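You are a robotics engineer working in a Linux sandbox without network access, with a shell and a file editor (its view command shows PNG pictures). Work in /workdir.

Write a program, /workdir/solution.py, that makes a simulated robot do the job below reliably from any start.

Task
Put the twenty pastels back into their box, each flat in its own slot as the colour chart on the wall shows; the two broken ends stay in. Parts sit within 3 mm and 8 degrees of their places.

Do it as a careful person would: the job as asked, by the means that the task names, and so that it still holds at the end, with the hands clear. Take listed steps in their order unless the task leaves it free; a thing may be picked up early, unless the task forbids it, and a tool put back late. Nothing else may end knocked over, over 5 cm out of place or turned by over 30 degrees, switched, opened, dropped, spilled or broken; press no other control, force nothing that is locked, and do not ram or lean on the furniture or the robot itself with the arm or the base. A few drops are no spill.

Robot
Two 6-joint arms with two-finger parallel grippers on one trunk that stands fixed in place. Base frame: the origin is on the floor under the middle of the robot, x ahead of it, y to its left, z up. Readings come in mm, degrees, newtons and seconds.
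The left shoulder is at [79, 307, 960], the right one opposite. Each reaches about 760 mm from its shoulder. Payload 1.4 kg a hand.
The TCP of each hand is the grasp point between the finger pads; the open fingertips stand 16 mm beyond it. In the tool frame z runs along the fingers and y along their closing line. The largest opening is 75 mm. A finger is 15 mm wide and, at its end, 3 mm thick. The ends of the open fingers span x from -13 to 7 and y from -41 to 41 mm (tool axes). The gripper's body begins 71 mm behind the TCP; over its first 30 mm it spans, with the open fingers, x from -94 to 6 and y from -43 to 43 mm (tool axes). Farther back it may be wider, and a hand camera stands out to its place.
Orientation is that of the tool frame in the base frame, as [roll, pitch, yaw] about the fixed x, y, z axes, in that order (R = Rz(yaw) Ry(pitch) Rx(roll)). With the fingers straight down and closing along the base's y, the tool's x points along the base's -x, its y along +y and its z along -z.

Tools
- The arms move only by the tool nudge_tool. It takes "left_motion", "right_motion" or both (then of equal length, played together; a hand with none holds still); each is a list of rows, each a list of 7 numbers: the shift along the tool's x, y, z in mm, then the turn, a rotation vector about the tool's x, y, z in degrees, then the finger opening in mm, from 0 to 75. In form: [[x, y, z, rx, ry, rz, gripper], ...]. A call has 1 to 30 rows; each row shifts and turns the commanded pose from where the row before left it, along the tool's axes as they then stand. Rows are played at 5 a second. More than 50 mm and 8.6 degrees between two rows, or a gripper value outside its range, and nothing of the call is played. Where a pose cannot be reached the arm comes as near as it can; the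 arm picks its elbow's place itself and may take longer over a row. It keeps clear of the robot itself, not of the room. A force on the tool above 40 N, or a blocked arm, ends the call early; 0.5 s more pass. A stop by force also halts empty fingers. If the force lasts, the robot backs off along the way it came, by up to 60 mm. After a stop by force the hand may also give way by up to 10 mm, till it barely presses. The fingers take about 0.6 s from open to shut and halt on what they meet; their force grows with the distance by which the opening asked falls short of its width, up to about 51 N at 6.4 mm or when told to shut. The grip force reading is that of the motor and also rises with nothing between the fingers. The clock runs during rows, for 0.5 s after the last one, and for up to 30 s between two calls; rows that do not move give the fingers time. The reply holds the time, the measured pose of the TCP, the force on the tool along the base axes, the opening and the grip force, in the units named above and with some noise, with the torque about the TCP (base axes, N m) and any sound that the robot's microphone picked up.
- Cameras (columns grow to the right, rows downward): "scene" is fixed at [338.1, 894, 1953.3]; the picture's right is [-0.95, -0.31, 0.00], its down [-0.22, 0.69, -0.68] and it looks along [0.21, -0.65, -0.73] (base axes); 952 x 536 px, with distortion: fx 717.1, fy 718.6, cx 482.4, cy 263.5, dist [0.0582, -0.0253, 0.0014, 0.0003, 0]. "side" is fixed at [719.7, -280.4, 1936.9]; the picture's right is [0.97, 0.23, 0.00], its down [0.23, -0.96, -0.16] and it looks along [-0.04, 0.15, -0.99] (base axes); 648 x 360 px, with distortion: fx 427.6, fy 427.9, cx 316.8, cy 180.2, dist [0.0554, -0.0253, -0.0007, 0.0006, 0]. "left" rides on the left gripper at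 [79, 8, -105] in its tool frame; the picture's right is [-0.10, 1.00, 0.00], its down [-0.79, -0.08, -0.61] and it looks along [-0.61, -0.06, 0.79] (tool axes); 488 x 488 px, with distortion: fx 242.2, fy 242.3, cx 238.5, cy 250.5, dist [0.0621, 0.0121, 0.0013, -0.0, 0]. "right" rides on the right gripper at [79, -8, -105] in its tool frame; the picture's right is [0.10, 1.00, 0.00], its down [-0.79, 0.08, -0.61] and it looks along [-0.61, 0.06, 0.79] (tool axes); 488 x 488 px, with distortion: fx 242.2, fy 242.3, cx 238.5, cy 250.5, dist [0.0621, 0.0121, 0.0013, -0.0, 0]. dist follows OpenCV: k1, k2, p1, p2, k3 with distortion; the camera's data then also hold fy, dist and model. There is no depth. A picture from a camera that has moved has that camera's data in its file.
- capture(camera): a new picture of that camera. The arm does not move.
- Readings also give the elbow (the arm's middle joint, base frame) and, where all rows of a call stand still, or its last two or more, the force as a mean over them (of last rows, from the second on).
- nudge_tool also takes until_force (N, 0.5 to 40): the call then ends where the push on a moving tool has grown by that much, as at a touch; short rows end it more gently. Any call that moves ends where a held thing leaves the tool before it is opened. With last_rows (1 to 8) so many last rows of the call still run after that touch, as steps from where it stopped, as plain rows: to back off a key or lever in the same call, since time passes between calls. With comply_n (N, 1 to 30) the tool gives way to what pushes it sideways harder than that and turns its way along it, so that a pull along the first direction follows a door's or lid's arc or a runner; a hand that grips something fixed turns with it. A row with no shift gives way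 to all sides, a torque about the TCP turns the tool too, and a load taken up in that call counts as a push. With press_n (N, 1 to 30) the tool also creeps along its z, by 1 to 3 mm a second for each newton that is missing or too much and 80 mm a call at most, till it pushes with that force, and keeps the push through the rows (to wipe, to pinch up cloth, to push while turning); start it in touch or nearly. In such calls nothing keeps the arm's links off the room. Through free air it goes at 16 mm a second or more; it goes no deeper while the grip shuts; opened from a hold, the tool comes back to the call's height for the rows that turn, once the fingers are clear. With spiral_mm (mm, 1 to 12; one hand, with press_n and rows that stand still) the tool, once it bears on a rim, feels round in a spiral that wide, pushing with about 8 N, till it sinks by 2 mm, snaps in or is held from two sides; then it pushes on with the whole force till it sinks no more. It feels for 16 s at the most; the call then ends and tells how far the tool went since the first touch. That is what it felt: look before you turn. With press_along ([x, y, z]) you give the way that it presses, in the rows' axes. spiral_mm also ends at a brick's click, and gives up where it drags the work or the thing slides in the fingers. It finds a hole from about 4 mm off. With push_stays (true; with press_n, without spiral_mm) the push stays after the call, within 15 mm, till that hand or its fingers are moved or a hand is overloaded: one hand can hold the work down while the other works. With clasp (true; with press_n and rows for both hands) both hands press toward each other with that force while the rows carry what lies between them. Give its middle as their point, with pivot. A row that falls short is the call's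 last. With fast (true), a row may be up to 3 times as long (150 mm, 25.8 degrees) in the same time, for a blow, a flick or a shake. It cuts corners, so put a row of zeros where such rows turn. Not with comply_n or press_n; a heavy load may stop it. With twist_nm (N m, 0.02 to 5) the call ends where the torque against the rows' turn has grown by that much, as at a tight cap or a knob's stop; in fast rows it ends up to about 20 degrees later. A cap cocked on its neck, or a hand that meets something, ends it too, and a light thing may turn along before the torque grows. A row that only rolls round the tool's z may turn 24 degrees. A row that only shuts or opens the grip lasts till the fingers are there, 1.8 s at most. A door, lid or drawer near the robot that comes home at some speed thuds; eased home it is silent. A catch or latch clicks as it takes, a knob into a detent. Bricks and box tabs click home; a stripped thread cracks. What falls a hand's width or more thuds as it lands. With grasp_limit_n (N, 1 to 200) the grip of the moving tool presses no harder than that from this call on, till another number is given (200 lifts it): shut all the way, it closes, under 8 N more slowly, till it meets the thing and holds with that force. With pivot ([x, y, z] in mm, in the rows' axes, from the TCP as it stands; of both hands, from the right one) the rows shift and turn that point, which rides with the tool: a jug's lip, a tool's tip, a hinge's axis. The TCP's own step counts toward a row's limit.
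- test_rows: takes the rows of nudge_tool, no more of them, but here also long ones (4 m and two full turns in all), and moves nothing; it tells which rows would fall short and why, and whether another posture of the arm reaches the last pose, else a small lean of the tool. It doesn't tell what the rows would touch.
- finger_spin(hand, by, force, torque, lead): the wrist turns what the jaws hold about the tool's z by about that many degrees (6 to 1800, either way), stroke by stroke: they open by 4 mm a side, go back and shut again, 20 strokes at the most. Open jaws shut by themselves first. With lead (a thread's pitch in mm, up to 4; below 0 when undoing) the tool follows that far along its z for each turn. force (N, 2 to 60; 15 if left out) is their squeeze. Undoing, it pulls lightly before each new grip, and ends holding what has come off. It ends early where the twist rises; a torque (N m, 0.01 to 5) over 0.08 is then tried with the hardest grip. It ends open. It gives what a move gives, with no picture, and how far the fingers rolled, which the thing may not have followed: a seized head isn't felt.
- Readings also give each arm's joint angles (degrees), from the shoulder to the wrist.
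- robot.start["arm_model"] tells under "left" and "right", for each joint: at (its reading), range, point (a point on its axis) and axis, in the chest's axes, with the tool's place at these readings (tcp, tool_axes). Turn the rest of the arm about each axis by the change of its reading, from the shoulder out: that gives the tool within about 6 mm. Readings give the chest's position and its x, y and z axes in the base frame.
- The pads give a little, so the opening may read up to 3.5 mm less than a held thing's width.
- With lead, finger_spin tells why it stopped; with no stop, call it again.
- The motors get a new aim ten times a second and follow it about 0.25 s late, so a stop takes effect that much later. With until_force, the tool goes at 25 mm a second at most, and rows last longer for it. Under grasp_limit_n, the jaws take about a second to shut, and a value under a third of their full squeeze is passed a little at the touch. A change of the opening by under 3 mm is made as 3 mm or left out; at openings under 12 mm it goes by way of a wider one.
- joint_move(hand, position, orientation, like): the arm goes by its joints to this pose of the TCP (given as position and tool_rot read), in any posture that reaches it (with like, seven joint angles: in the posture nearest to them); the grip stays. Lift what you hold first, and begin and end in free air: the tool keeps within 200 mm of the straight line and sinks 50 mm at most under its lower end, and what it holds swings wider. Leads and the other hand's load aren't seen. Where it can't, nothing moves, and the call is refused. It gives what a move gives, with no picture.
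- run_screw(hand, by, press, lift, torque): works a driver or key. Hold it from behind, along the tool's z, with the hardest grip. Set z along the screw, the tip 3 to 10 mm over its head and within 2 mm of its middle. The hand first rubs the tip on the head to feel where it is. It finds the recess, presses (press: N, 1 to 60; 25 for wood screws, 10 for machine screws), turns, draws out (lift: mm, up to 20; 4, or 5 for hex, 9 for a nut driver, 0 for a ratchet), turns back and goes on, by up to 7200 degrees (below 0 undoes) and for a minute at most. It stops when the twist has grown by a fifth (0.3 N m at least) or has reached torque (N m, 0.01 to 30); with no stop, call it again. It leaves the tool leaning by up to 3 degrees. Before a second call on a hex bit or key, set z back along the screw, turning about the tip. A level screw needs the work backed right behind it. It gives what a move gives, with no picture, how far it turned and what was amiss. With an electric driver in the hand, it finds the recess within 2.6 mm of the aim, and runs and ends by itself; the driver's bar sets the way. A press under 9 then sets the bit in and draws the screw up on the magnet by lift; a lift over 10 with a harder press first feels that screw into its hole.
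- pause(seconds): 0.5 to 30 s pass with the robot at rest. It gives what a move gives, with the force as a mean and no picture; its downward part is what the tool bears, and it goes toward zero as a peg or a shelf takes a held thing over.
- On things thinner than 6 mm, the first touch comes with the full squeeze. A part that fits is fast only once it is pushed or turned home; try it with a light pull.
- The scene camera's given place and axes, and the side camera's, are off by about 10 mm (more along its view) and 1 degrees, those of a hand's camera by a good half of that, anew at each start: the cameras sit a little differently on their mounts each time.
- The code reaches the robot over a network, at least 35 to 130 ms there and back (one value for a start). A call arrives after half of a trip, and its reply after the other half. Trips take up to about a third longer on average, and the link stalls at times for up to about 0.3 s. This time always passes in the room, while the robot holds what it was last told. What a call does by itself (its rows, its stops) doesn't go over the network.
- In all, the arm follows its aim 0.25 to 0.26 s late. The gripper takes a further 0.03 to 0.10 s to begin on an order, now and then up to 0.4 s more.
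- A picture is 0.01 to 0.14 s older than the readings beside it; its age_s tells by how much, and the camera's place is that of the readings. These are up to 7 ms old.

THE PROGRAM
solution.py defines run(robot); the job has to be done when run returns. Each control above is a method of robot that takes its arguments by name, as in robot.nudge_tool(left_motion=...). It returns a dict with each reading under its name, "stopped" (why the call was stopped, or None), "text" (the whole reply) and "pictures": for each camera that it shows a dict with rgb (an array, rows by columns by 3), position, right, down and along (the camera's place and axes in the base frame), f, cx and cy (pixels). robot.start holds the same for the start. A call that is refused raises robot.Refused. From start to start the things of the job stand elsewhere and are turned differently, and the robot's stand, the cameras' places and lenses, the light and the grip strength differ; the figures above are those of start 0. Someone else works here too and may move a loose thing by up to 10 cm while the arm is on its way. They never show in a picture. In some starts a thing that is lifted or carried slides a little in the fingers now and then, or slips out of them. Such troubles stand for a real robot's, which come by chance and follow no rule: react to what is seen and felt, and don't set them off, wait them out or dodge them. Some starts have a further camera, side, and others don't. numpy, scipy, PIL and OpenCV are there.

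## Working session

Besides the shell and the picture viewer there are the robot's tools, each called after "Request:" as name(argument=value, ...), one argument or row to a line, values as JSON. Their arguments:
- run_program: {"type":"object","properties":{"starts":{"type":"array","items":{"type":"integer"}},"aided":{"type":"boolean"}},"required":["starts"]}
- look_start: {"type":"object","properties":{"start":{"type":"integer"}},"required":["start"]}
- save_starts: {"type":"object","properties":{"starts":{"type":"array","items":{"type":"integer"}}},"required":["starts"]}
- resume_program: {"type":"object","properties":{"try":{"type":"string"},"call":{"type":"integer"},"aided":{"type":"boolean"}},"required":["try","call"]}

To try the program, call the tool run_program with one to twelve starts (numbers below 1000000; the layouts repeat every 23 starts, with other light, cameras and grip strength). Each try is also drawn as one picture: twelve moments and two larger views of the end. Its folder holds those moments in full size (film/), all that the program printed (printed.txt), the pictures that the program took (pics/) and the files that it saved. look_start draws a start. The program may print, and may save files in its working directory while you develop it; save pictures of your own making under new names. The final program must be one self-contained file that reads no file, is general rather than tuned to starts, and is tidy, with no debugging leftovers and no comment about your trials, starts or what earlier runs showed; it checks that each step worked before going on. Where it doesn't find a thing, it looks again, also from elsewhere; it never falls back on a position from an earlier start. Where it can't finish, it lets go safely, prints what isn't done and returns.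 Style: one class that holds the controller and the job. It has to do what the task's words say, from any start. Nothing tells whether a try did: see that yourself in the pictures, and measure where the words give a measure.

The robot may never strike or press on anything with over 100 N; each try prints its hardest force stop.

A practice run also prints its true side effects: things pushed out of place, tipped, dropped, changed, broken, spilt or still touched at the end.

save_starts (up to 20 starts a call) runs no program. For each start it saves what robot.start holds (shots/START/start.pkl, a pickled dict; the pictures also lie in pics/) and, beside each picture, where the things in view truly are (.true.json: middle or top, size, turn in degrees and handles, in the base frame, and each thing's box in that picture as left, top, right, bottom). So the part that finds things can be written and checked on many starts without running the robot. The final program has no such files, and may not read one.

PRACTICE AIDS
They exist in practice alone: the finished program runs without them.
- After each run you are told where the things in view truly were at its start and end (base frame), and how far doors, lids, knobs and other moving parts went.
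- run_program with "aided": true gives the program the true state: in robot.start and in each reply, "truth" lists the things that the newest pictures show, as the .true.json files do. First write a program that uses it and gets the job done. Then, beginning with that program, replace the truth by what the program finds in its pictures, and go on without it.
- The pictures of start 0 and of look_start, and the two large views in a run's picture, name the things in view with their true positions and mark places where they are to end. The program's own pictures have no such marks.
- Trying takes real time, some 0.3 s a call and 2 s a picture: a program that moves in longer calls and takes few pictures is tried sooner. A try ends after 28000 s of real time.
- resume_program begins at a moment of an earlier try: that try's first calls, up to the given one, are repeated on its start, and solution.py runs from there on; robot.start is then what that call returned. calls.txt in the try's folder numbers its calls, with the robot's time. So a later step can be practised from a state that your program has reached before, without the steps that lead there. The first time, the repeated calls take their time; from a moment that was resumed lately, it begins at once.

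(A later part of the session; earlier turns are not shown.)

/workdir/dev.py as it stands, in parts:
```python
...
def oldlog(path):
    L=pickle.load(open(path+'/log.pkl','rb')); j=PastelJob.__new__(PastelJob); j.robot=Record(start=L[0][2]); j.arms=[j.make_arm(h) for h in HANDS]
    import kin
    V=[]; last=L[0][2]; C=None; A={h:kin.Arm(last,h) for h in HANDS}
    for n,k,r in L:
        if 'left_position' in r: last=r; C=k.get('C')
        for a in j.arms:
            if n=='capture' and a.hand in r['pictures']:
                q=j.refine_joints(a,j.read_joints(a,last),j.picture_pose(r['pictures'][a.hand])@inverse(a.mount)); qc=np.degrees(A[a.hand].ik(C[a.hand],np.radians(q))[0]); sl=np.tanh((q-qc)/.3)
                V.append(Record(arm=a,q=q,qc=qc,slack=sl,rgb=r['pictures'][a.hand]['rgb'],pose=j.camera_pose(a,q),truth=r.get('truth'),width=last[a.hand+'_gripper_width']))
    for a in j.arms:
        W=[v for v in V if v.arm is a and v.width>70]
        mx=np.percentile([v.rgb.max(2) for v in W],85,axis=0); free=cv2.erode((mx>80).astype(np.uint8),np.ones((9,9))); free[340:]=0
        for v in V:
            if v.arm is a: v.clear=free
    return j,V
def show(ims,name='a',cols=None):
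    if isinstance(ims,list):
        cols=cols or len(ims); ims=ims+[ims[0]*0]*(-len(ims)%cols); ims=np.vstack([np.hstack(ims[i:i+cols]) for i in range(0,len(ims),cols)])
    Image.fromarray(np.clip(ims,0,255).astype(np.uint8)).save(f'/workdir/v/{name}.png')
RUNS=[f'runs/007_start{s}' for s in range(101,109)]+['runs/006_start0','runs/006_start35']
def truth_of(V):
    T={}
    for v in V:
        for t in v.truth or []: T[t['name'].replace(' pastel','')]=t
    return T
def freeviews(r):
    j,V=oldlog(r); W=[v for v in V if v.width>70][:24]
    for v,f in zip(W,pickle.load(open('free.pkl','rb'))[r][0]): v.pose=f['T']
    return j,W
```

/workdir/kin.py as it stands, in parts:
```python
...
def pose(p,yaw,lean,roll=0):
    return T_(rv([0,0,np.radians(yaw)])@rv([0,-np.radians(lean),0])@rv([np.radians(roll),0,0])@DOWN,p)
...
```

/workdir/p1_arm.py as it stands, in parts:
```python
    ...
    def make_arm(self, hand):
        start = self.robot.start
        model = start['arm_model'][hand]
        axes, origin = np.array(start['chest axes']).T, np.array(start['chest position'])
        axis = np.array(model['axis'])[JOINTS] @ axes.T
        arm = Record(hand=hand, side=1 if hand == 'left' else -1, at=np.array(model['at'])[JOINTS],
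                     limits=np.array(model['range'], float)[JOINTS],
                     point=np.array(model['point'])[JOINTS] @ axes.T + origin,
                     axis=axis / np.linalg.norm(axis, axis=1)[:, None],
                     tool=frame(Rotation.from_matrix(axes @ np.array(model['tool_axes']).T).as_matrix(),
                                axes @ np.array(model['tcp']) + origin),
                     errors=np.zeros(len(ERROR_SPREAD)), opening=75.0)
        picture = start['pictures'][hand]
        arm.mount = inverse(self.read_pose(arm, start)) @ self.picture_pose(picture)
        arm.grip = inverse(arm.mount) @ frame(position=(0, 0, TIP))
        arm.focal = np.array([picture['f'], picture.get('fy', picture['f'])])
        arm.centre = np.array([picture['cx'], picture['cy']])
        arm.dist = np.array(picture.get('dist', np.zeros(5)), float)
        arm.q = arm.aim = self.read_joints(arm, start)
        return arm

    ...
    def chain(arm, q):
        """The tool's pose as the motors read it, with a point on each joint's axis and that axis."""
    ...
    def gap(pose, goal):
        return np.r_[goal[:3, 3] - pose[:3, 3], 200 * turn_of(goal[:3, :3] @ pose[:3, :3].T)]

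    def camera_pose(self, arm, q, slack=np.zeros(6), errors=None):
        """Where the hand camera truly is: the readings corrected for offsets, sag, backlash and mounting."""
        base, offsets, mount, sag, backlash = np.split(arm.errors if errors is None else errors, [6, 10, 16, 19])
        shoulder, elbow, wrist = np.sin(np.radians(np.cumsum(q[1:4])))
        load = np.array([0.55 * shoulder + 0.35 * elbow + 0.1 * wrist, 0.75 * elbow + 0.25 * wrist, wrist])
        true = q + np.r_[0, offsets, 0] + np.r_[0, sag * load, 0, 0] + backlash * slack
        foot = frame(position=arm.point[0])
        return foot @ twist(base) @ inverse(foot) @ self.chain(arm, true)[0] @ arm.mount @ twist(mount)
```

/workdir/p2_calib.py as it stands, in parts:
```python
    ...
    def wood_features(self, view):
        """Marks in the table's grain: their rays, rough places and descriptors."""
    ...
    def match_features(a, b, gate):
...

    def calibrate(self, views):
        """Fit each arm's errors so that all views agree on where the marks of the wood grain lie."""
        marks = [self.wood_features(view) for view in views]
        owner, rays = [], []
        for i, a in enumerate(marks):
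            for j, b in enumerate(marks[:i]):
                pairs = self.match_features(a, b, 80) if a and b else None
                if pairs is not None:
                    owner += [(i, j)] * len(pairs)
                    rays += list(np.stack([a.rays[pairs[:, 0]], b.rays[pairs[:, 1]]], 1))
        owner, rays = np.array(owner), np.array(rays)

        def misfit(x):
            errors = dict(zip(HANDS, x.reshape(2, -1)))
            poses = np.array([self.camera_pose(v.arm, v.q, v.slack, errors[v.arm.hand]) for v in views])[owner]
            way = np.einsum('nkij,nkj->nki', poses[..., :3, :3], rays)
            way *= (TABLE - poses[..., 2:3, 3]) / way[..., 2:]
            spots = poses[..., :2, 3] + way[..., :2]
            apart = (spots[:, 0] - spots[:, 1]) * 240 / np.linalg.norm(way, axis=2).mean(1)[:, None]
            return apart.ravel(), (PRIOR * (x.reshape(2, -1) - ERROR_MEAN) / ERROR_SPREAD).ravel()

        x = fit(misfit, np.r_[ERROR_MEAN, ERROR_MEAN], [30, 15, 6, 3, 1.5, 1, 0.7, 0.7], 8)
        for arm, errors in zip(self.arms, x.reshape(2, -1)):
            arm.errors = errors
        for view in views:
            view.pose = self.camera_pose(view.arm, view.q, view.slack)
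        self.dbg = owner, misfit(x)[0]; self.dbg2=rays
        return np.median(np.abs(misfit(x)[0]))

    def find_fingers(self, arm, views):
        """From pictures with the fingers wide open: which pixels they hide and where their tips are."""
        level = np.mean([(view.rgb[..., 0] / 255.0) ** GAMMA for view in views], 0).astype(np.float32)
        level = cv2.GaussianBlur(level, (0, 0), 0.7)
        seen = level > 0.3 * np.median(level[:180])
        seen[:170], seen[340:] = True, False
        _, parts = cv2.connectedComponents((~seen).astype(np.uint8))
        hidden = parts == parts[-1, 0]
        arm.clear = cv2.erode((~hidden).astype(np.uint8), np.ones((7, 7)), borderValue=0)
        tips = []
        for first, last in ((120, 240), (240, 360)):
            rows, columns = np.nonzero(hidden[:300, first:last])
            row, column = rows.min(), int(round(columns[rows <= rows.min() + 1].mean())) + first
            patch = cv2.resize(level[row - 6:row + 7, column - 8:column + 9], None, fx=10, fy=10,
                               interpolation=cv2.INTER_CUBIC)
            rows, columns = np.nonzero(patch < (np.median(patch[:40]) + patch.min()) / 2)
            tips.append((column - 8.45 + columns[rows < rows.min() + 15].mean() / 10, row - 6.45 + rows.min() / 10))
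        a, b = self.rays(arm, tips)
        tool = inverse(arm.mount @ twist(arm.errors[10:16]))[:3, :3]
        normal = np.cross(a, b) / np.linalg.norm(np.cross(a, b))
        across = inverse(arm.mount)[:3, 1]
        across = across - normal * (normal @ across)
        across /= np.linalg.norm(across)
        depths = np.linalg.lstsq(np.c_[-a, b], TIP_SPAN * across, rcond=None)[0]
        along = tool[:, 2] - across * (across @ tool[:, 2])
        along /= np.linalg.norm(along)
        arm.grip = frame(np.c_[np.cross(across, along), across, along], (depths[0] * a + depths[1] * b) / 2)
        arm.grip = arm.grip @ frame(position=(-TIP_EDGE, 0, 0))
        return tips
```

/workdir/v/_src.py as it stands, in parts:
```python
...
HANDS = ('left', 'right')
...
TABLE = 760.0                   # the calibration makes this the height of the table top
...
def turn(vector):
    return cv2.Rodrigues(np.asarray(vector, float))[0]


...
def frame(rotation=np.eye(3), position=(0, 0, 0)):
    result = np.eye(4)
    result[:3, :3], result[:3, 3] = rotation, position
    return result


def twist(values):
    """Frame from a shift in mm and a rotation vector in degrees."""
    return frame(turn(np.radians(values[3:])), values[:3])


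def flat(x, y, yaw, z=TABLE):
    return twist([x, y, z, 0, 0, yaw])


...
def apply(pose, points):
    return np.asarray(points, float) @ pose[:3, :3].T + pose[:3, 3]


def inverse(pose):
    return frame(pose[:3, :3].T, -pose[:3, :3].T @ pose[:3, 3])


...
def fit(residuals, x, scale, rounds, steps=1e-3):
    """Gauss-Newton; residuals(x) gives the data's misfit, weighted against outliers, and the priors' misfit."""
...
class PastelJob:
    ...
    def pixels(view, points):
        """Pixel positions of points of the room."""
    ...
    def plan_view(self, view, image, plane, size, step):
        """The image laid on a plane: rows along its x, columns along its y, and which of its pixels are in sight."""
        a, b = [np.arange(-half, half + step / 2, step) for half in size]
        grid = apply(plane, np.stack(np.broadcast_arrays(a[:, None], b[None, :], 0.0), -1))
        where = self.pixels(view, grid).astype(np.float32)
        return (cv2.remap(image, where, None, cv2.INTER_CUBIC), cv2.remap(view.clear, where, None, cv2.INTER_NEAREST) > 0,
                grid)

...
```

View /workdir/v/a.png

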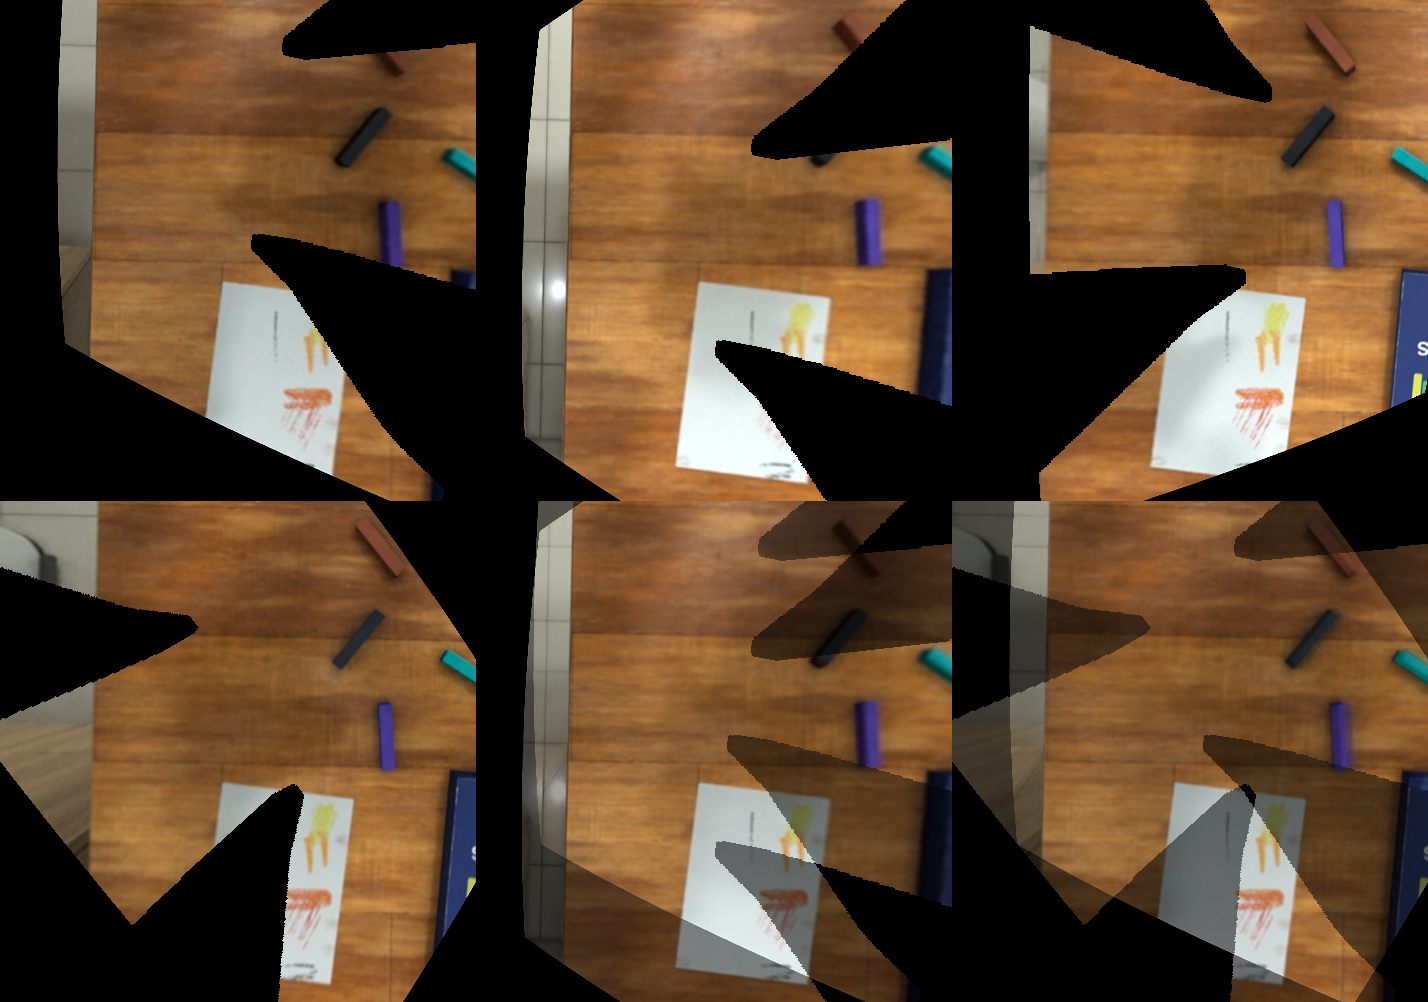

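```bash
cd /workdir && python3 - <<'E'
s=open('p2_calib.py').read()
a=s.index('    def calibrate(self, views):')
s=s[:a]+'''    def align_views(self, views):
        """Move the cameras till all views agree on where the marks of the grain lie; gives each view's mark count."""
        marks = [self.wood_features(view) for view in views]
        owner, rays = [], []
        for i, a in enumerate(marks):
            for j, b in enumerate(marks[:i]):
                pairs = self.match_features(a, b, 90) if a and b else None
                if pairs is not None:
                    owner += [(i, j)] * len(pairs)
                    rays += list(np.stack([a.rays[pairs[:, 0]], b.rays[pairs[:, 1]]], 1))
        if not owner:
            return np.zeros(len(views))
        owner, rays = np.array(owner), np.array(rays)

        def apart(shifts, extra):
            poses = np.array([view.pose @ twist(shift) for view, shift in zip(views, shifts)])[owner]
            poses = poses @ np.array([twist(extra[:6]), twist(extra[6:])])
            way = np.einsum('nkij,nkj->nki', poses[..., :3, :3], rays)
            way *= (TABLE - poses[..., 2:3, 3]) / way[..., 2:]
            spots = poses[..., :2, 3] + way[..., :2]
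            return (spots[:, 0] - spots[:, 1]) * 240 / np.linalg.norm(way, axis=2).mean(1)[:, None]

        shifts = np.zeros((len(views), 6))
        stiffness = np.tile([0.05, 0.05, 0.05, 0.2, 0.2, 0.2], len(views)) ** 2
        columns = (owner[:, :, None] * 6 + np.arange(6)).reshape(-1, 12)
        for width in (30, 15, 6, 3, 1.5, 1, 0.7, 0.7, 0.7, 0.7):
            misfit = apart(shifts, np.zeros(12))
            slope = np.stack([(apart(shifts, step) - misfit) / 1e-3 for step in 1e-3 * np.eye(12)], 2)
            weight = 1 / (1 + (misfit ** 2).sum(1) / width ** 2)
            normal, push = np.diag(stiffness), stiffness * shifts.ravel()
            np.add.at(normal, (columns[:, :, None], columns[:, None]), np.einsum('n,nai,naj->nij', weight, slope, slope))
            np.add.at(push, columns, np.einsum('n,nai,na->ni', weight, slope, misfit))
            shifts -= np.linalg.solve(normal, push).reshape(-1, 6)
        for view, shift in zip(views, shifts):
            view.pose = view.pose @ twist(shift)
        return np.bincount(owner[weight > 0.3].ravel(), minlength=len(views))

    def calibrate(self, views):
        """Fit each arm's errors to the aligned views; gives the views that could be aligned."""
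        views = [view for view, count in zip(views, self.align_views(views)) if count >= 60]
        middle = np.array([450, 0, TABLE])

        def scaled(pose, percent):
            return frame(pose[:3, :3], middle + (pose[:3, 3] - middle) * (1 + percent / 100))

        def misfit(x):
            errors = dict(zip(HANDS, x[1:].reshape(2, -1)))
            gaps = [self.gap(self.camera_pose(view.arm, view.q, view.slack, errors[view.arm.hand]),
                             scaled(view.pose, x[0])) / VIEW_SPREAD for view in views]
            return np.ravel(gaps), np.r_[x[0] / 5, ((x[1:].reshape(2, -1) - ERROR_MEAN) / ERROR_SPREAD).ravel()]

        x = fit(misfit, np.r_[0, ERROR_MEAN, ERROR_MEAN], [100, 20, 5, 3, 3], 5)
        for arm, errors in zip(self.arms, x[1:].reshape(2, -1)):
            arm.errors = errors
        self.dbg = x[0], misfit(x)[0].reshape(-1, 6) * VIEW_SPREAD
        for view in views:
            view.pose = scaled(view.pose, x[0])
        return views

'''+s[s.index('    def find_fingers'):s.index("        a, b = self.rays(arm, tips)")]+'''        a, b = self.rays(arm, tips)
        axes = inverse(arm.mount)[:3, :3]
        normal = np.cross(a, b) / np.linalg.norm(np.cross(a, b))
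        across = axes[:, 1] - normal * (normal @ axes[:, 1])
        depths = np.linalg.lstsq(np.c_[-a, b], TIP_SPAN * across, rcond=None)[0]
        axes = turn(np.cross(axes[:, 1], across)) @ axes
        arm.eye = frame(position=TIP_CORNER) @ inverse(frame(axes, (depths[0] * a + depths[1] * b) / 2))

'''
open('p2_calib.py','w').write(s)
s=open('p1_arm.py').read()
s=s.replace("        arm.grip = inverse(arm.mount) @ frame(position=(0, 0, TIP))\n","        arm.eye = frame(position=(0, 0, -TIP)) @ arm.mount\n")
a=s.index('    def camera_pose')
s=s[:a]+'''    def tip_pose(self, arm, q, slack=np.zeros(6), errors=None):
        """Where the point between the fingertips truly is: the readings corrected for offsets, sag and backlash."""
        base, offsets, sag, backlash, _ = np.split(arm.errors if errors is None else errors, [6, 11, 14, 20])
        shoulder, elbow, wrist = np.sin(np.radians(np.cumsum(q[1:4])))
        load = np.array([0.55 * shoulder + 0.35 * elbow + 0.1 * wrist, 0.75 * elbow + 0.25 * wrist, wrist])
        true = q + np.r_[0, offsets] + np.r_[0, sag * load, 0, 0] + backlash * slack
        foot = frame(position=arm.point[0])
        return foot @ twist(base) @ inverse(foot) @ self.chain(arm, true)[0] @ frame(position=(0, 0, TIP))

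    def camera_pose(self, arm, q, slack=np.zeros(6), errors=None):
        errors = arm.errors if errors is None else errors
        return self.tip_pose(arm, q, slack, errors) @ twist(errors[20:]) @ arm.eye

'''
open('p1_arm.py','w').write(s)
s=open('dev.py').read()
s=s[:s.index("    for a in j.arms:\n        W=[v for v in V if v.arm is a and")]+'''    for a in j.arms:
        j.find_fingers(a,[v for v in V if v.arm is a and v.width>70][:12])
    for v in V: v.clear=v.arm.clear; v.pose=j.camera_pose(v.arm,v.q,v.slack)
    return j,V
'''+s[s.index('def show'):s.index('def freeviews')]+'''def calibrated(r):
    if not os.path.exists(r+'/cal.pkl'):
        j,V=oldlog(r); W=j.calibrate([v for v in V if v.width>70][:24]); pickle.dump((j.arms,W,j.dbg),open(r+'/cal.pkl','wb'))
    j=PastelJob.__new__(PastelJob); j.arms,W,j.dbg=pickle.load(open(r+'/cal.pkl','rb')); return j,W
'''
open('dev.py','w').write(s)
E
cat > consts.py <<'E'
GAMMA=2.2
TIP=16.0
TIP_SPAN=78.0
TIP_CORNER=(6.3,0,-2.7)
VIEW_SPREAD=np.array([1.2,1.2,.3,.25,.25,.6])
ERROR_SPREAD=np.r_[8,8,6,1,1,1.5, 2,2,3,3,3, .5,.5,.4, [.06]*6, .4,.4,.4,.6,.6,.6]
ERROR_MEAN=np.r_[0,0,0,0,-.5,0, 0,0,0,0,0, .5,0,.5, .2,.06,0,.05,.07,.07, [0]*6]
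E
cat > t12.py <<'E'
from dev import *
np.set_printoptions(formatter={'float':lambda x:f'{x:4.1f}'})
E=[]
for r in RUNS:
    if os.path.exists(r+'/cal.pkl'): os.remove(r+'/cal.pkl')
    t=time.time(); j,W=calibrated(r); print(r,len(W),round(time.time()-t),j.dbg[0].round(2),j.dbg[1].std(0).round(2).tolist())
    E+=[a.errors for a in j.arms]
np.set_printoptions(formatter={'float':lambda x:f'{x:5.2f}'})
print(np.mean(E,0)); print(np.std(E,0))
E
python3 t12.py
```

```text
runs/007_start101 24 15 -0.47 [0.38, 0.46, 0.23, 0.2, 0.25, 0.23]
runs/007_start102 24 14 -0.1 [2.14, 1.71, 0.43, 0.3, 0.24, 0.73]
runs/007_start103 24 15 -0.35 [0.45, 0.63, 0.24, 0.15, 0.19, 0.24]
runs/007_start104 24 15 -0.81 [0.57, 0.7, 0.29, 0.16, 0.14, 0.24]
runs/007_start105 24 13 -0.38 [0.36, 0.51, 0.17, 0.17, 0.17, 0.25]
runs/007_start106 24 14 0.19 [0.37, 0.66, 0.24, 0.21, 0.25, 0.32]
runs/007_start107 24 14 -0.55 [1.05, 1.01, 0.24, 0.12, 0.21, 0.36]
runs/007_start108 24 13 -0.06 [0.54, 0.58, 0.21, 0.17, 0.19, 0.26]
runs/006_start0 24 13 -0.63 [0.44, 0.6, 0.27, 0.17, 0.24, 0.16]
runs/006_start35 24 14 -0.23 [0.83, 0.69, 0.21, 0.12, 0.17, 0.33]
[ 1.59  0.88 -1.49  0.10 -0.85 -0.09  0.33  0.21  0.13  0.40 -0.58  0.59  0.02  0.74  0.19  0.07  0.01  0.07  0.08  0.08  0.01  0.06  0.00 -0.03 -0.12 -0.11]
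[10.10  3.04  4.31  0.19  0.36  0.54  0.41  0.72  3.12  1.77  2.42  0.23  0.28  0.12  0.03  0.03  0.03  0.02  0.02  0.02  0.37  0.17  0.06  0.37  0.37  0.28]
```

```bash
cd /workdir
cat > t27.py <<'E'
from dev import *
out=[]
for r in (RUNS[0],RUNS[3],RUNS[4],RUNS[6]):
    j,W=calibrated(r); acc=[];ok=[]
    for v in W:
        im,cl,g=j.plan_view(v,v.rgb,flat(470,-40,0,770),(170,470),1)
        d=g-v.pose[:3,3]; acc.append(im); ok.append(cl*(-d[...,2]/np.linalg.norm(d,axis=2))**8)
    ok=np.array(ok); im=np.take_along_axis(np.array(acc),ok.argmax(0)[None,...,None],0)[0][::-1,::-1]
    L=np.log(cv2.GaussianBlur(im.astype(np.float32),(0,0),1)+6); c=np.stack([L[...,0]-L[...,1],L[...,1]-L[...,2]],-1); wood=(c>.15).all(2); m=np.median(c[wood],0); print(m,np.std(c[wood],0))
    out+=[im,np.dstack([128+(c[...,0]-m[0])*400,128+(c[...,1]-m[1])*250,128+(L[...,0]-np.median(L[...,0]))*100])]
show(out,cols=2)
E
python3 t27.py
```

```text
[  0.36   0.53] [  0.05   0.10]
[  0.39   0.54] [  0.05   0.11]
[  0.39   0.58] [  0.06   0.11]
[  0.42   0.59] [  0.06   0.11]
```

View /workdir/v/a.png

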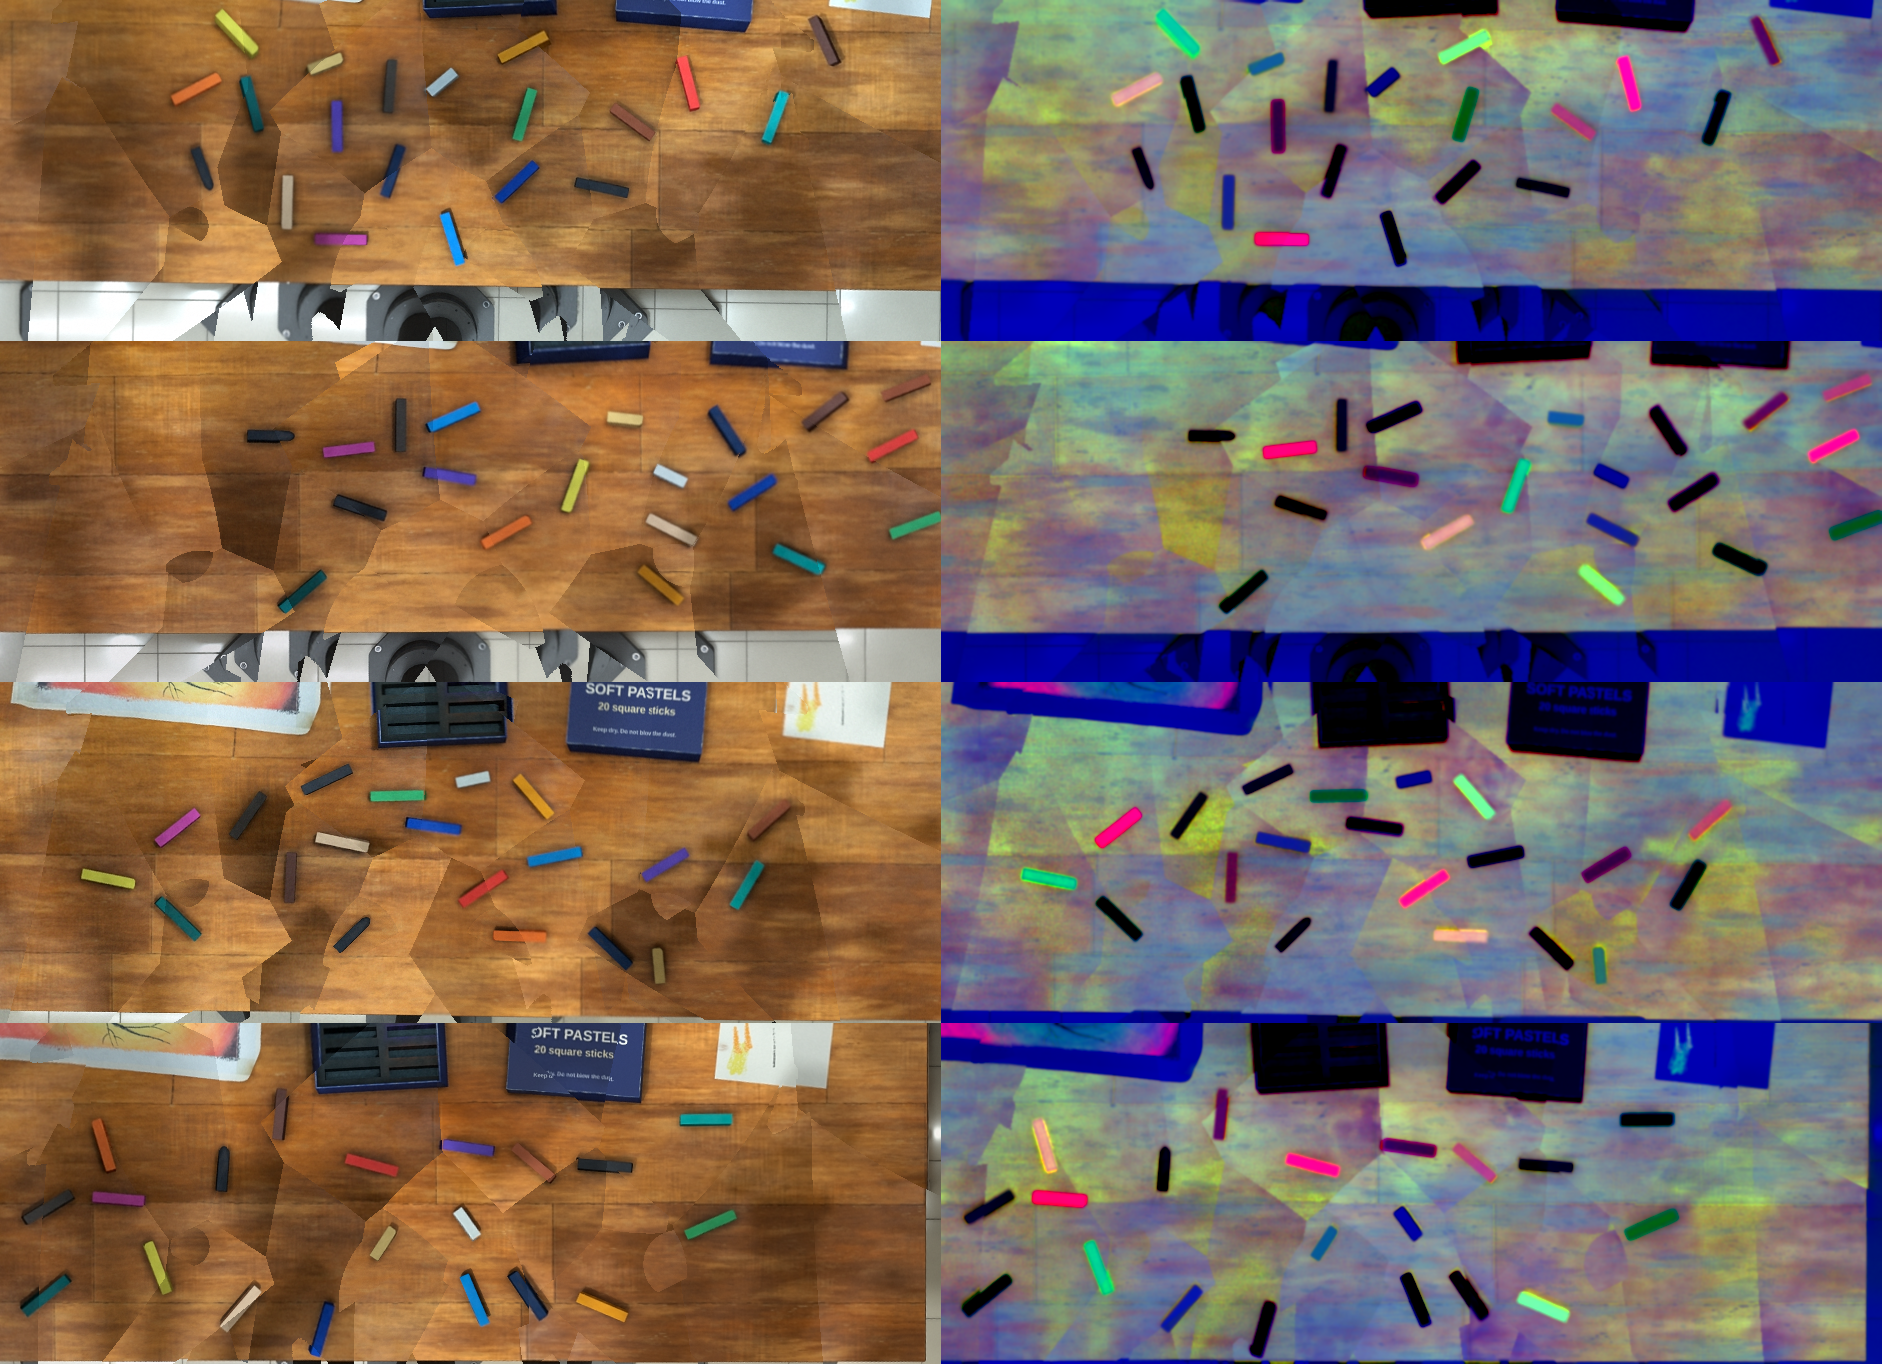

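```bash
cd /workdir && cat > p3_pastel.py <<'E'
    # ------------------------------------------------------------------ seeing the pastels

    @staticmethod
    def tones(view):
        """Per pixel: log(red / green), log(green / blue) and log brightness, relative to the wood's in this camera."""
        if getattr(view, 'tones', None) is None:
            level = np.log(cv2.GaussianBlur(view.rgb.astype(np.float32), (0, 0), 0.7) + 6)
            tones = np.dstack([level[..., 0] - level[..., 1], level[..., 1] - level[..., 2], level.mean(2)])
            wood = (view.clear > 0) & (np.abs(tones[..., :2] - view.arm.wood) < (0.2, 0.35)).all(2)
            view.wood = np.median(tones[wood], 0) if wood.sum() > 2000 else np.r_[view.arm.wood, 4.6]
            view.tones = (tones - np.r_[view.arm.wood, view.wood[2]]).astype(np.float32)
        return view.tones

    @staticmethod
    def corners(length):
        return np.array([(x, y, z) for x in (-1, 1) for y in (-1, 1) for z in (-1, 1)]) * (length, SIDE, SIDE) / 2

    def blobs(self, view):
        """Rough poses and lengths of the patches on the table that have a pastel's size and not the wood's hue."""
        tones, clear, grid = self.plan_view(view, self.tones(view), flat(*view.pose[:2, 3], 0, TABLE + SIDE / 2), (300, 300), 1)
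        way = grid - view.pose[:3, 3]
        clear &= np.hypot(way[..., 0], way[..., 1]) < -1.6 * way[..., 2]
        hue = tones[..., :2]
        wood = clear & (np.abs(hue) < (0.15, 0.3)).all(2)
        around = np.dstack([cv2.medianBlur(np.uint8(128 + 250 * hue[..., k] * wood), 41) for k in (0, 1)]) / 250 - 0.51
        odd = np.linalg.norm((hue - around) @ HUE_SCALE, axis=2)
        _, parts, sizes, _ = cv2.connectedComponentsWithStats(
            cv2.morphologyEx(np.uint8((odd > 1) & clear), cv2.MORPH_OPEN, np.ones((5, 5))))
        cut = set(parts[cv2.dilate(np.uint8(~clear), np.ones((3, 3))) > 0])
        found = []
        for label in np.nonzero((sizes[:, 4] > 200) & (sizes[:, 4] < 1900))[0]:
            if label not in cut:
                part = parts == label
                points = grid[part & (odd > 0.4 * np.percentile(odd[part], 80))][:, :2]
                spread, axes = np.linalg.eigh(np.cov(points.T))
                width, length = np.sqrt(12 * spread)
                if 6 < width < 26 and 25 < length < 72:
                    found.append((flat(*points.mean(0), np.degrees(np.arctan2(axes[1, 1], axes[0, 1])), TABLE + SIDE / 2), length))
        return found

    def top_colour(self, view, pose, length):
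        points = [(x, y, SIDE / 2) for x in np.linspace(-1, 1, 15) * (length / 2 - 7) for y in (-1.5, 0, 1.5)]
        column, row = np.clip(np.round(self.pixels(view, apply(pose, points))), 0, len(view.clear) - 1).astype(int).T
        seen = view.clear[row, column] > 0
        return np.median(self.tones(view)[row[seen], column[seen]], 0) if seen.sum() > 10 else None

    def outline_depth(self, view, pose, length, where):
        """How many pixels these image points lie within the outline of a pastel at this pose."""
        corners = self.pixels(view, apply(pose, self.corners(length)))
        hull = corners[cv2.convexHull(corners.astype(np.float32), returnPoints=False)[:, 0]]
        sides = np.roll(hull, -1, 0) - hull
        normals = sides[:, ::-1] * (-1, 1) / (np.linalg.norm(sides, axis=1)[:, None] + 1e-9)
        return (where @ normals.T - (hull * normals).sum(1)).min(1)

    def fit_pastel(self, view, pose, length, colour, spread, length_spread):
        """Fit a pastel's outline to the pixels of its hue; spread says how freely its pose may change, axis by axis."""
        spread = np.r_[spread, length_spread]
        free = spread > 0
        change = np.zeros(7)
        for reach in (10, 5):
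            start, size = pose @ twist(change[:6]), length + change[6]
            corners = self.pixels(view, apply(start, self.corners(size)))
            low, high = np.clip([corners.min(0) - reach, corners.max(0) + reach], 0, len(view.clear)).astype(int)
            where = np.stack(np.meshgrid(np.arange(low[0], high[0]), np.arange(low[1], high[1])), -1).reshape(-1, 2)
            where = where[view.clear[where[:, 1], where[:, 0]] > 0]
            depth = self.outline_depth(view, start, size, where)
            where, depth = where[depth > -reach], depth[depth > -reach]
            if (depth > 0).sum() < 60 or (depth < -2).sum() < 60:
                return None
            hue = self.tones(view)[where[:, 1], where[:, 0], :2] @ HUE_SCALE
            ground = np.median(hue[depth < -2], 0)
            step = colour[:2] @ HUE_SCALE - ground
            share = (hue - ground) @ step / (step @ step + 1e-6)
            stray = np.abs((hue - ground) @ step[::-1, None].T[0] * 0 + np.cross(hue - ground, step)) / (step @ step + 1e-6)
            share = np.clip(2.2 * share - 0.45, 0, 1) * (stray < 0.6)

            def misfit(x):
                change[free] = x
                inside = self.outline_depth(view, pose @ twist(change[:6]), length + change[6], where)
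                return 0.5 + 0.5 * np.tanh(inside / (0.2 * reach)) - share, x / spread[free]

            error = misfit(fit(misfit, change[free], 1.0, 4, 0.02))[0]
        return Record(pose=pose @ twist(change[:6]), length=length + change[6], change=change,
                      misfit=(error ** 2).sum() / (depth > 0).sum(), pixels=(depth > 0).sum())

    def sightings(self, view):
        """All pastels that lie free on the table in this view."""
        found = []
        for pose, length in self.blobs(view):
            colour = self.top_colour(view, pose, length)
            seen = colour is not None and self.fit_pastel(view, pose, length - 3, colour, (5, 5, 0, 0, 0, 8), 10)
            if seen and seen.misfit < 0.3 and 24 < seen.length < 62:
                seen.colour = self.top_colour(view, seen.pose, seen.length)
                way = view.pose[:3, 3] - seen.pose[:3, 3]
                seen.weight = (way[2] / np.linalg.norm(way)) ** 4
                if seen.colour is not None:
                    found.append(seen)
        return found

    def gather(self, views):
        """The sightings of several views, merged into one record for each pastel."""
        groups = []
        for seen in sorted((s for view in views for s in self.sightings(view)), key=lambda s: -s.weight):
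            group = next((g for g in groups if np.linalg.norm(g[0].pose[:3, 3] - seen.pose[:3, 3]) < 11), None)
            if group:
                group.append(seen)
            else:
                groups.append([seen])
        return [Record(pose=g[0].pose, length=np.median([s.length for s in g[:7]]), count=len(g), all=g,
                       colour=np.median([s.colour for s in g[:7]], 0)) for g in groups]

E
sed -i 's/np.abs((hue - ground) @ step\[::-1, None\].T\[0\] \* 0 + np.cross(hue - ground, step))/np.abs((hue - ground) @ (step[1], -step[0]))/' p3_pastel.py
cat >> consts.py <<'E'
SIDE=10.0
HUE_SCALE=np.diag([1/.11,1/.2])
E
cat >> dev.py <<'E'
def prep(j,W):
    for a in j.arms:
        a.wood=np.array([.39,.56]); U=[v for v in W if v.arm is a]
        for v in U: v.tones=None; j.tones(v)
        a.wood=np.median([v.wood[:2] for v in U],0)
        for v in U: v.tones=None
def similarity(A,B):
    M,_=cv2.estimateAffinePartial2D(np.float32(A),np.float32(B),method=cv2.LMEDS); return M
E
cat > t28.py <<'E'
from dev import *
out={}
for r in RUNS:
    j,W=calibrated(r); prep(j,W); t=time.time(); P=j.gather(W); T=truth_of(W)
    s=f'{r} {time.time()-t:.0f}s {len(P)} '+' '.join(f'{p.count}' for p in P)
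    if T:
        X=np.array([p.pose[:2,3] for p in P]); Y=np.array([t['centre'][:2] for t in T.values()]); k=np.linalg.norm(Y[:,None]-X,axis=2).argmin(1)
        M=similarity(X[k],Y); X2=X@M[:,:2].T+M[:,2]; k=np.linalg.norm(Y[:,None]-X2,axis=2).argmin(1); e=np.linalg.norm(X2[k]-Y,axis=1)
        for n,i in zip(T,k): P[i].name=n
        s+=f' | scale {np.hypot(*M[0,:2]):.4f} err {e.mean():.2f} {e.max():.2f} dL {np.mean([P[i].length-t["size"][0] for i,t in zip(k,T.values())]):.1f}'
    print(s,[a.wood.round(2).tolist() for a in j.arms]); out[r]=P
    print('    ',[(p.pose[:2,3].round().tolist(),p.count) for p in P if p.count<3])
pickle.dump(out,open('past.pkl','wb'))
E
python3 t28.py
```

```text
runs/007_start101 3s 21 4 6 5 6 7 6 7 9 9 5 5 9 3 5 2 2 1 5 1 2 2 | scale 0.9994 err 0.47 0.93 dL -2.0 [[0.3700000047683716, 0.550000011920929], [0.3499999940395355, 0.5299999713897705]]
     [([558.0, -258.0], 2), ([600.0, -391.0], 2), ([602.0, 56.0], 1), ([610.0, 193.0], 1), ([524.0, -345.0], 2), ([595.0, -95.0], 2)]
runs/007_start102 3s 19 4 5 4 4 3 5 7 7 4 6 3 4 4 4 5 3 1 1 3 | scale 0.9991 err 7.91 66.75 dL -3.1 [[0.4099999964237213, 0.5699999928474426], [0.4000000059604645, 0.5899999737739563]]
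     [([316.0, 460.0], 1), ([330.0, 357.0], 1)]
runs/007_start103 3s 21 4 5 7 5 6 4 8 7 4 3 5 2 4 6 4 4 4 5 4 2 1 | scale 0.9960 err 0.41 0.86 dL -1.6 [[0.3799999952316284, 0.5600000023841858], [0.38999998569488525, 0.5600000023841858]]
     [([377.0, -274.0], 2), ([549.0, -377.0], 2), ([471.0, -71.0], 1)]
runs/007_start104 4s 20 7 6 6 2 5 3 8 7 5 9 9 8 6 1 3 4 6 4 2 5 | scale 0.9975 err 0.52 1.38 dL -1.7 [[0.38999998569488525, 0.5400000214576721], [0.3799999952316284, 0.5600000023841858]]
     [([456.0, -485.0], 2), ([595.0, -475.0], 1), ([572.0, -393.0], 2)]
runs/007_start105 4s 20 5 6 3 5 3 6 3 6 5 5 2 6 7 3 5 5 5 8 2 4 | scale 0.9976 err 0.57 1.18 dL -1.5 [[0.3700000047683716, 0.5799999833106995], [0.4099999964237213, 0.6200000047683716]]
     [([526.0, -103.0], 2), ([373.0, -180.0], 2)]
runs/007_start106 4s 20 7 6 7 5 8 3 9 4 5 6 6 9 3 4 3 5 3 5 6 4 | scale 0.9988 err 0.43 1.41 dL -2.0 [[0.4099999964237213, 0.5799999833106995], [0.36000001430511475, 0.550000011920929]]
     []
runs/007_start107 4s 23 5 7 4 5 7 4 5 6 4 4 3 4 3 4 3 5 4 2 4 1 1 1 1 | scale 0.9951 err 0.54 1.39 dL -1.6 [[0.4099999964237213, 0.5799999833106995], [0.4399999976158142, 0.6200000047683716]]
     [([354.0, 190.0], 2), ([495.0, 186.0], 1), ([333.0, 107.0], 1), ([466.0, 32.0], 1), ([464.0, 301.0], 1)]
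runs/007_start108 4s 20 5 5 5 4 2 4 7 7 3 4 4 4 4 3 3 3 1 2 4 4 | scale 0.9998 err 0.47 1.23 dL -1.7 [[0.4099999964237213, 0.5400000214576721], [0.38999998569488525, 0.5400000214576721]]
     [([392.0, -252.0], 2), ([303.0, -431.0], 1), ([315.0, -268.0], 2)]
runs/006_start0 4s 18 3 2 4 6 4 7 2 4 4 3 4 3 3 4 3 3 2 2 [[0.3700000047683716, 0.5400000214576721], [0.4399999976158142, 0.5699999928474426]]
     [([474.0, -370.0], 2), ([565.0, -368.0], 2), ([574.0, -71.0], 2), ([609.0, 85.0], 2)]
runs/006_start35 3s 20 6 2 3 4 7 5 2 5 6 5 1 6 3 3 2 1 3 1 1 2 [[0.46000000834465027, 0.6000000238418579], [0.44999998807907104, 0.6100000143051147]]
     [([423.0, -368.0], 2), ([457.0, -485.0], 2), ([573.0, -393.0], 1), ([553.0, -297.0], 2), ([566.0, -23.0], 1), ([595.0, -35.0], 1), ([610.0, 554.0], 1), ([499.0, -146.0], 2)]
```

```bash
cd /workdir && cat >> dev.py <<'E'
def outline(im,j,v,pose,L,z=1,col=(255,255,255),off=(0,0)):
    c=(j.pixels(v,apply(pose,j.corners(L)))+.5-off)*z-.5; cv2.polylines(im,[np.round(cv2.convexHull(c.astype(np.float32))*16).astype(np.int32)],True,col,1,cv2.LINE_AA,4); return tuple(c.max(0).astype(int))
E
cat > t29.py <<'E'
from dev import *
j,W=calibrated(sys.argv[1]); prep(j,W); out=[]
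for i in map(int,sys.argv[2:]):
    v=W[i]; im=cv2.resize(v.rgb[:340],None,fx=1.3,fy=1.3)
    for pose,L in j.blobs(v):
        c=j.top_colour(v,pose,L); s=c is not None and j.fit_pastel(v,pose,L-3,c,(5,5,0,0,0,8),10)
        if s: cv2.putText(im,f'{s.misfit:.2f} {s.length:.0f}',outline(im,j,v,s.pose,s.length,1.3),0,.45,(255,255,255))
        else: outline(im,j,v,pose,L,1.3,(255,0,0))
    out.append(im)
show(out,cols=3)
E
python3 t29.py runs/007_start102 2 3 4 6 9 15 18 21 22
```

```text
(no output)
```

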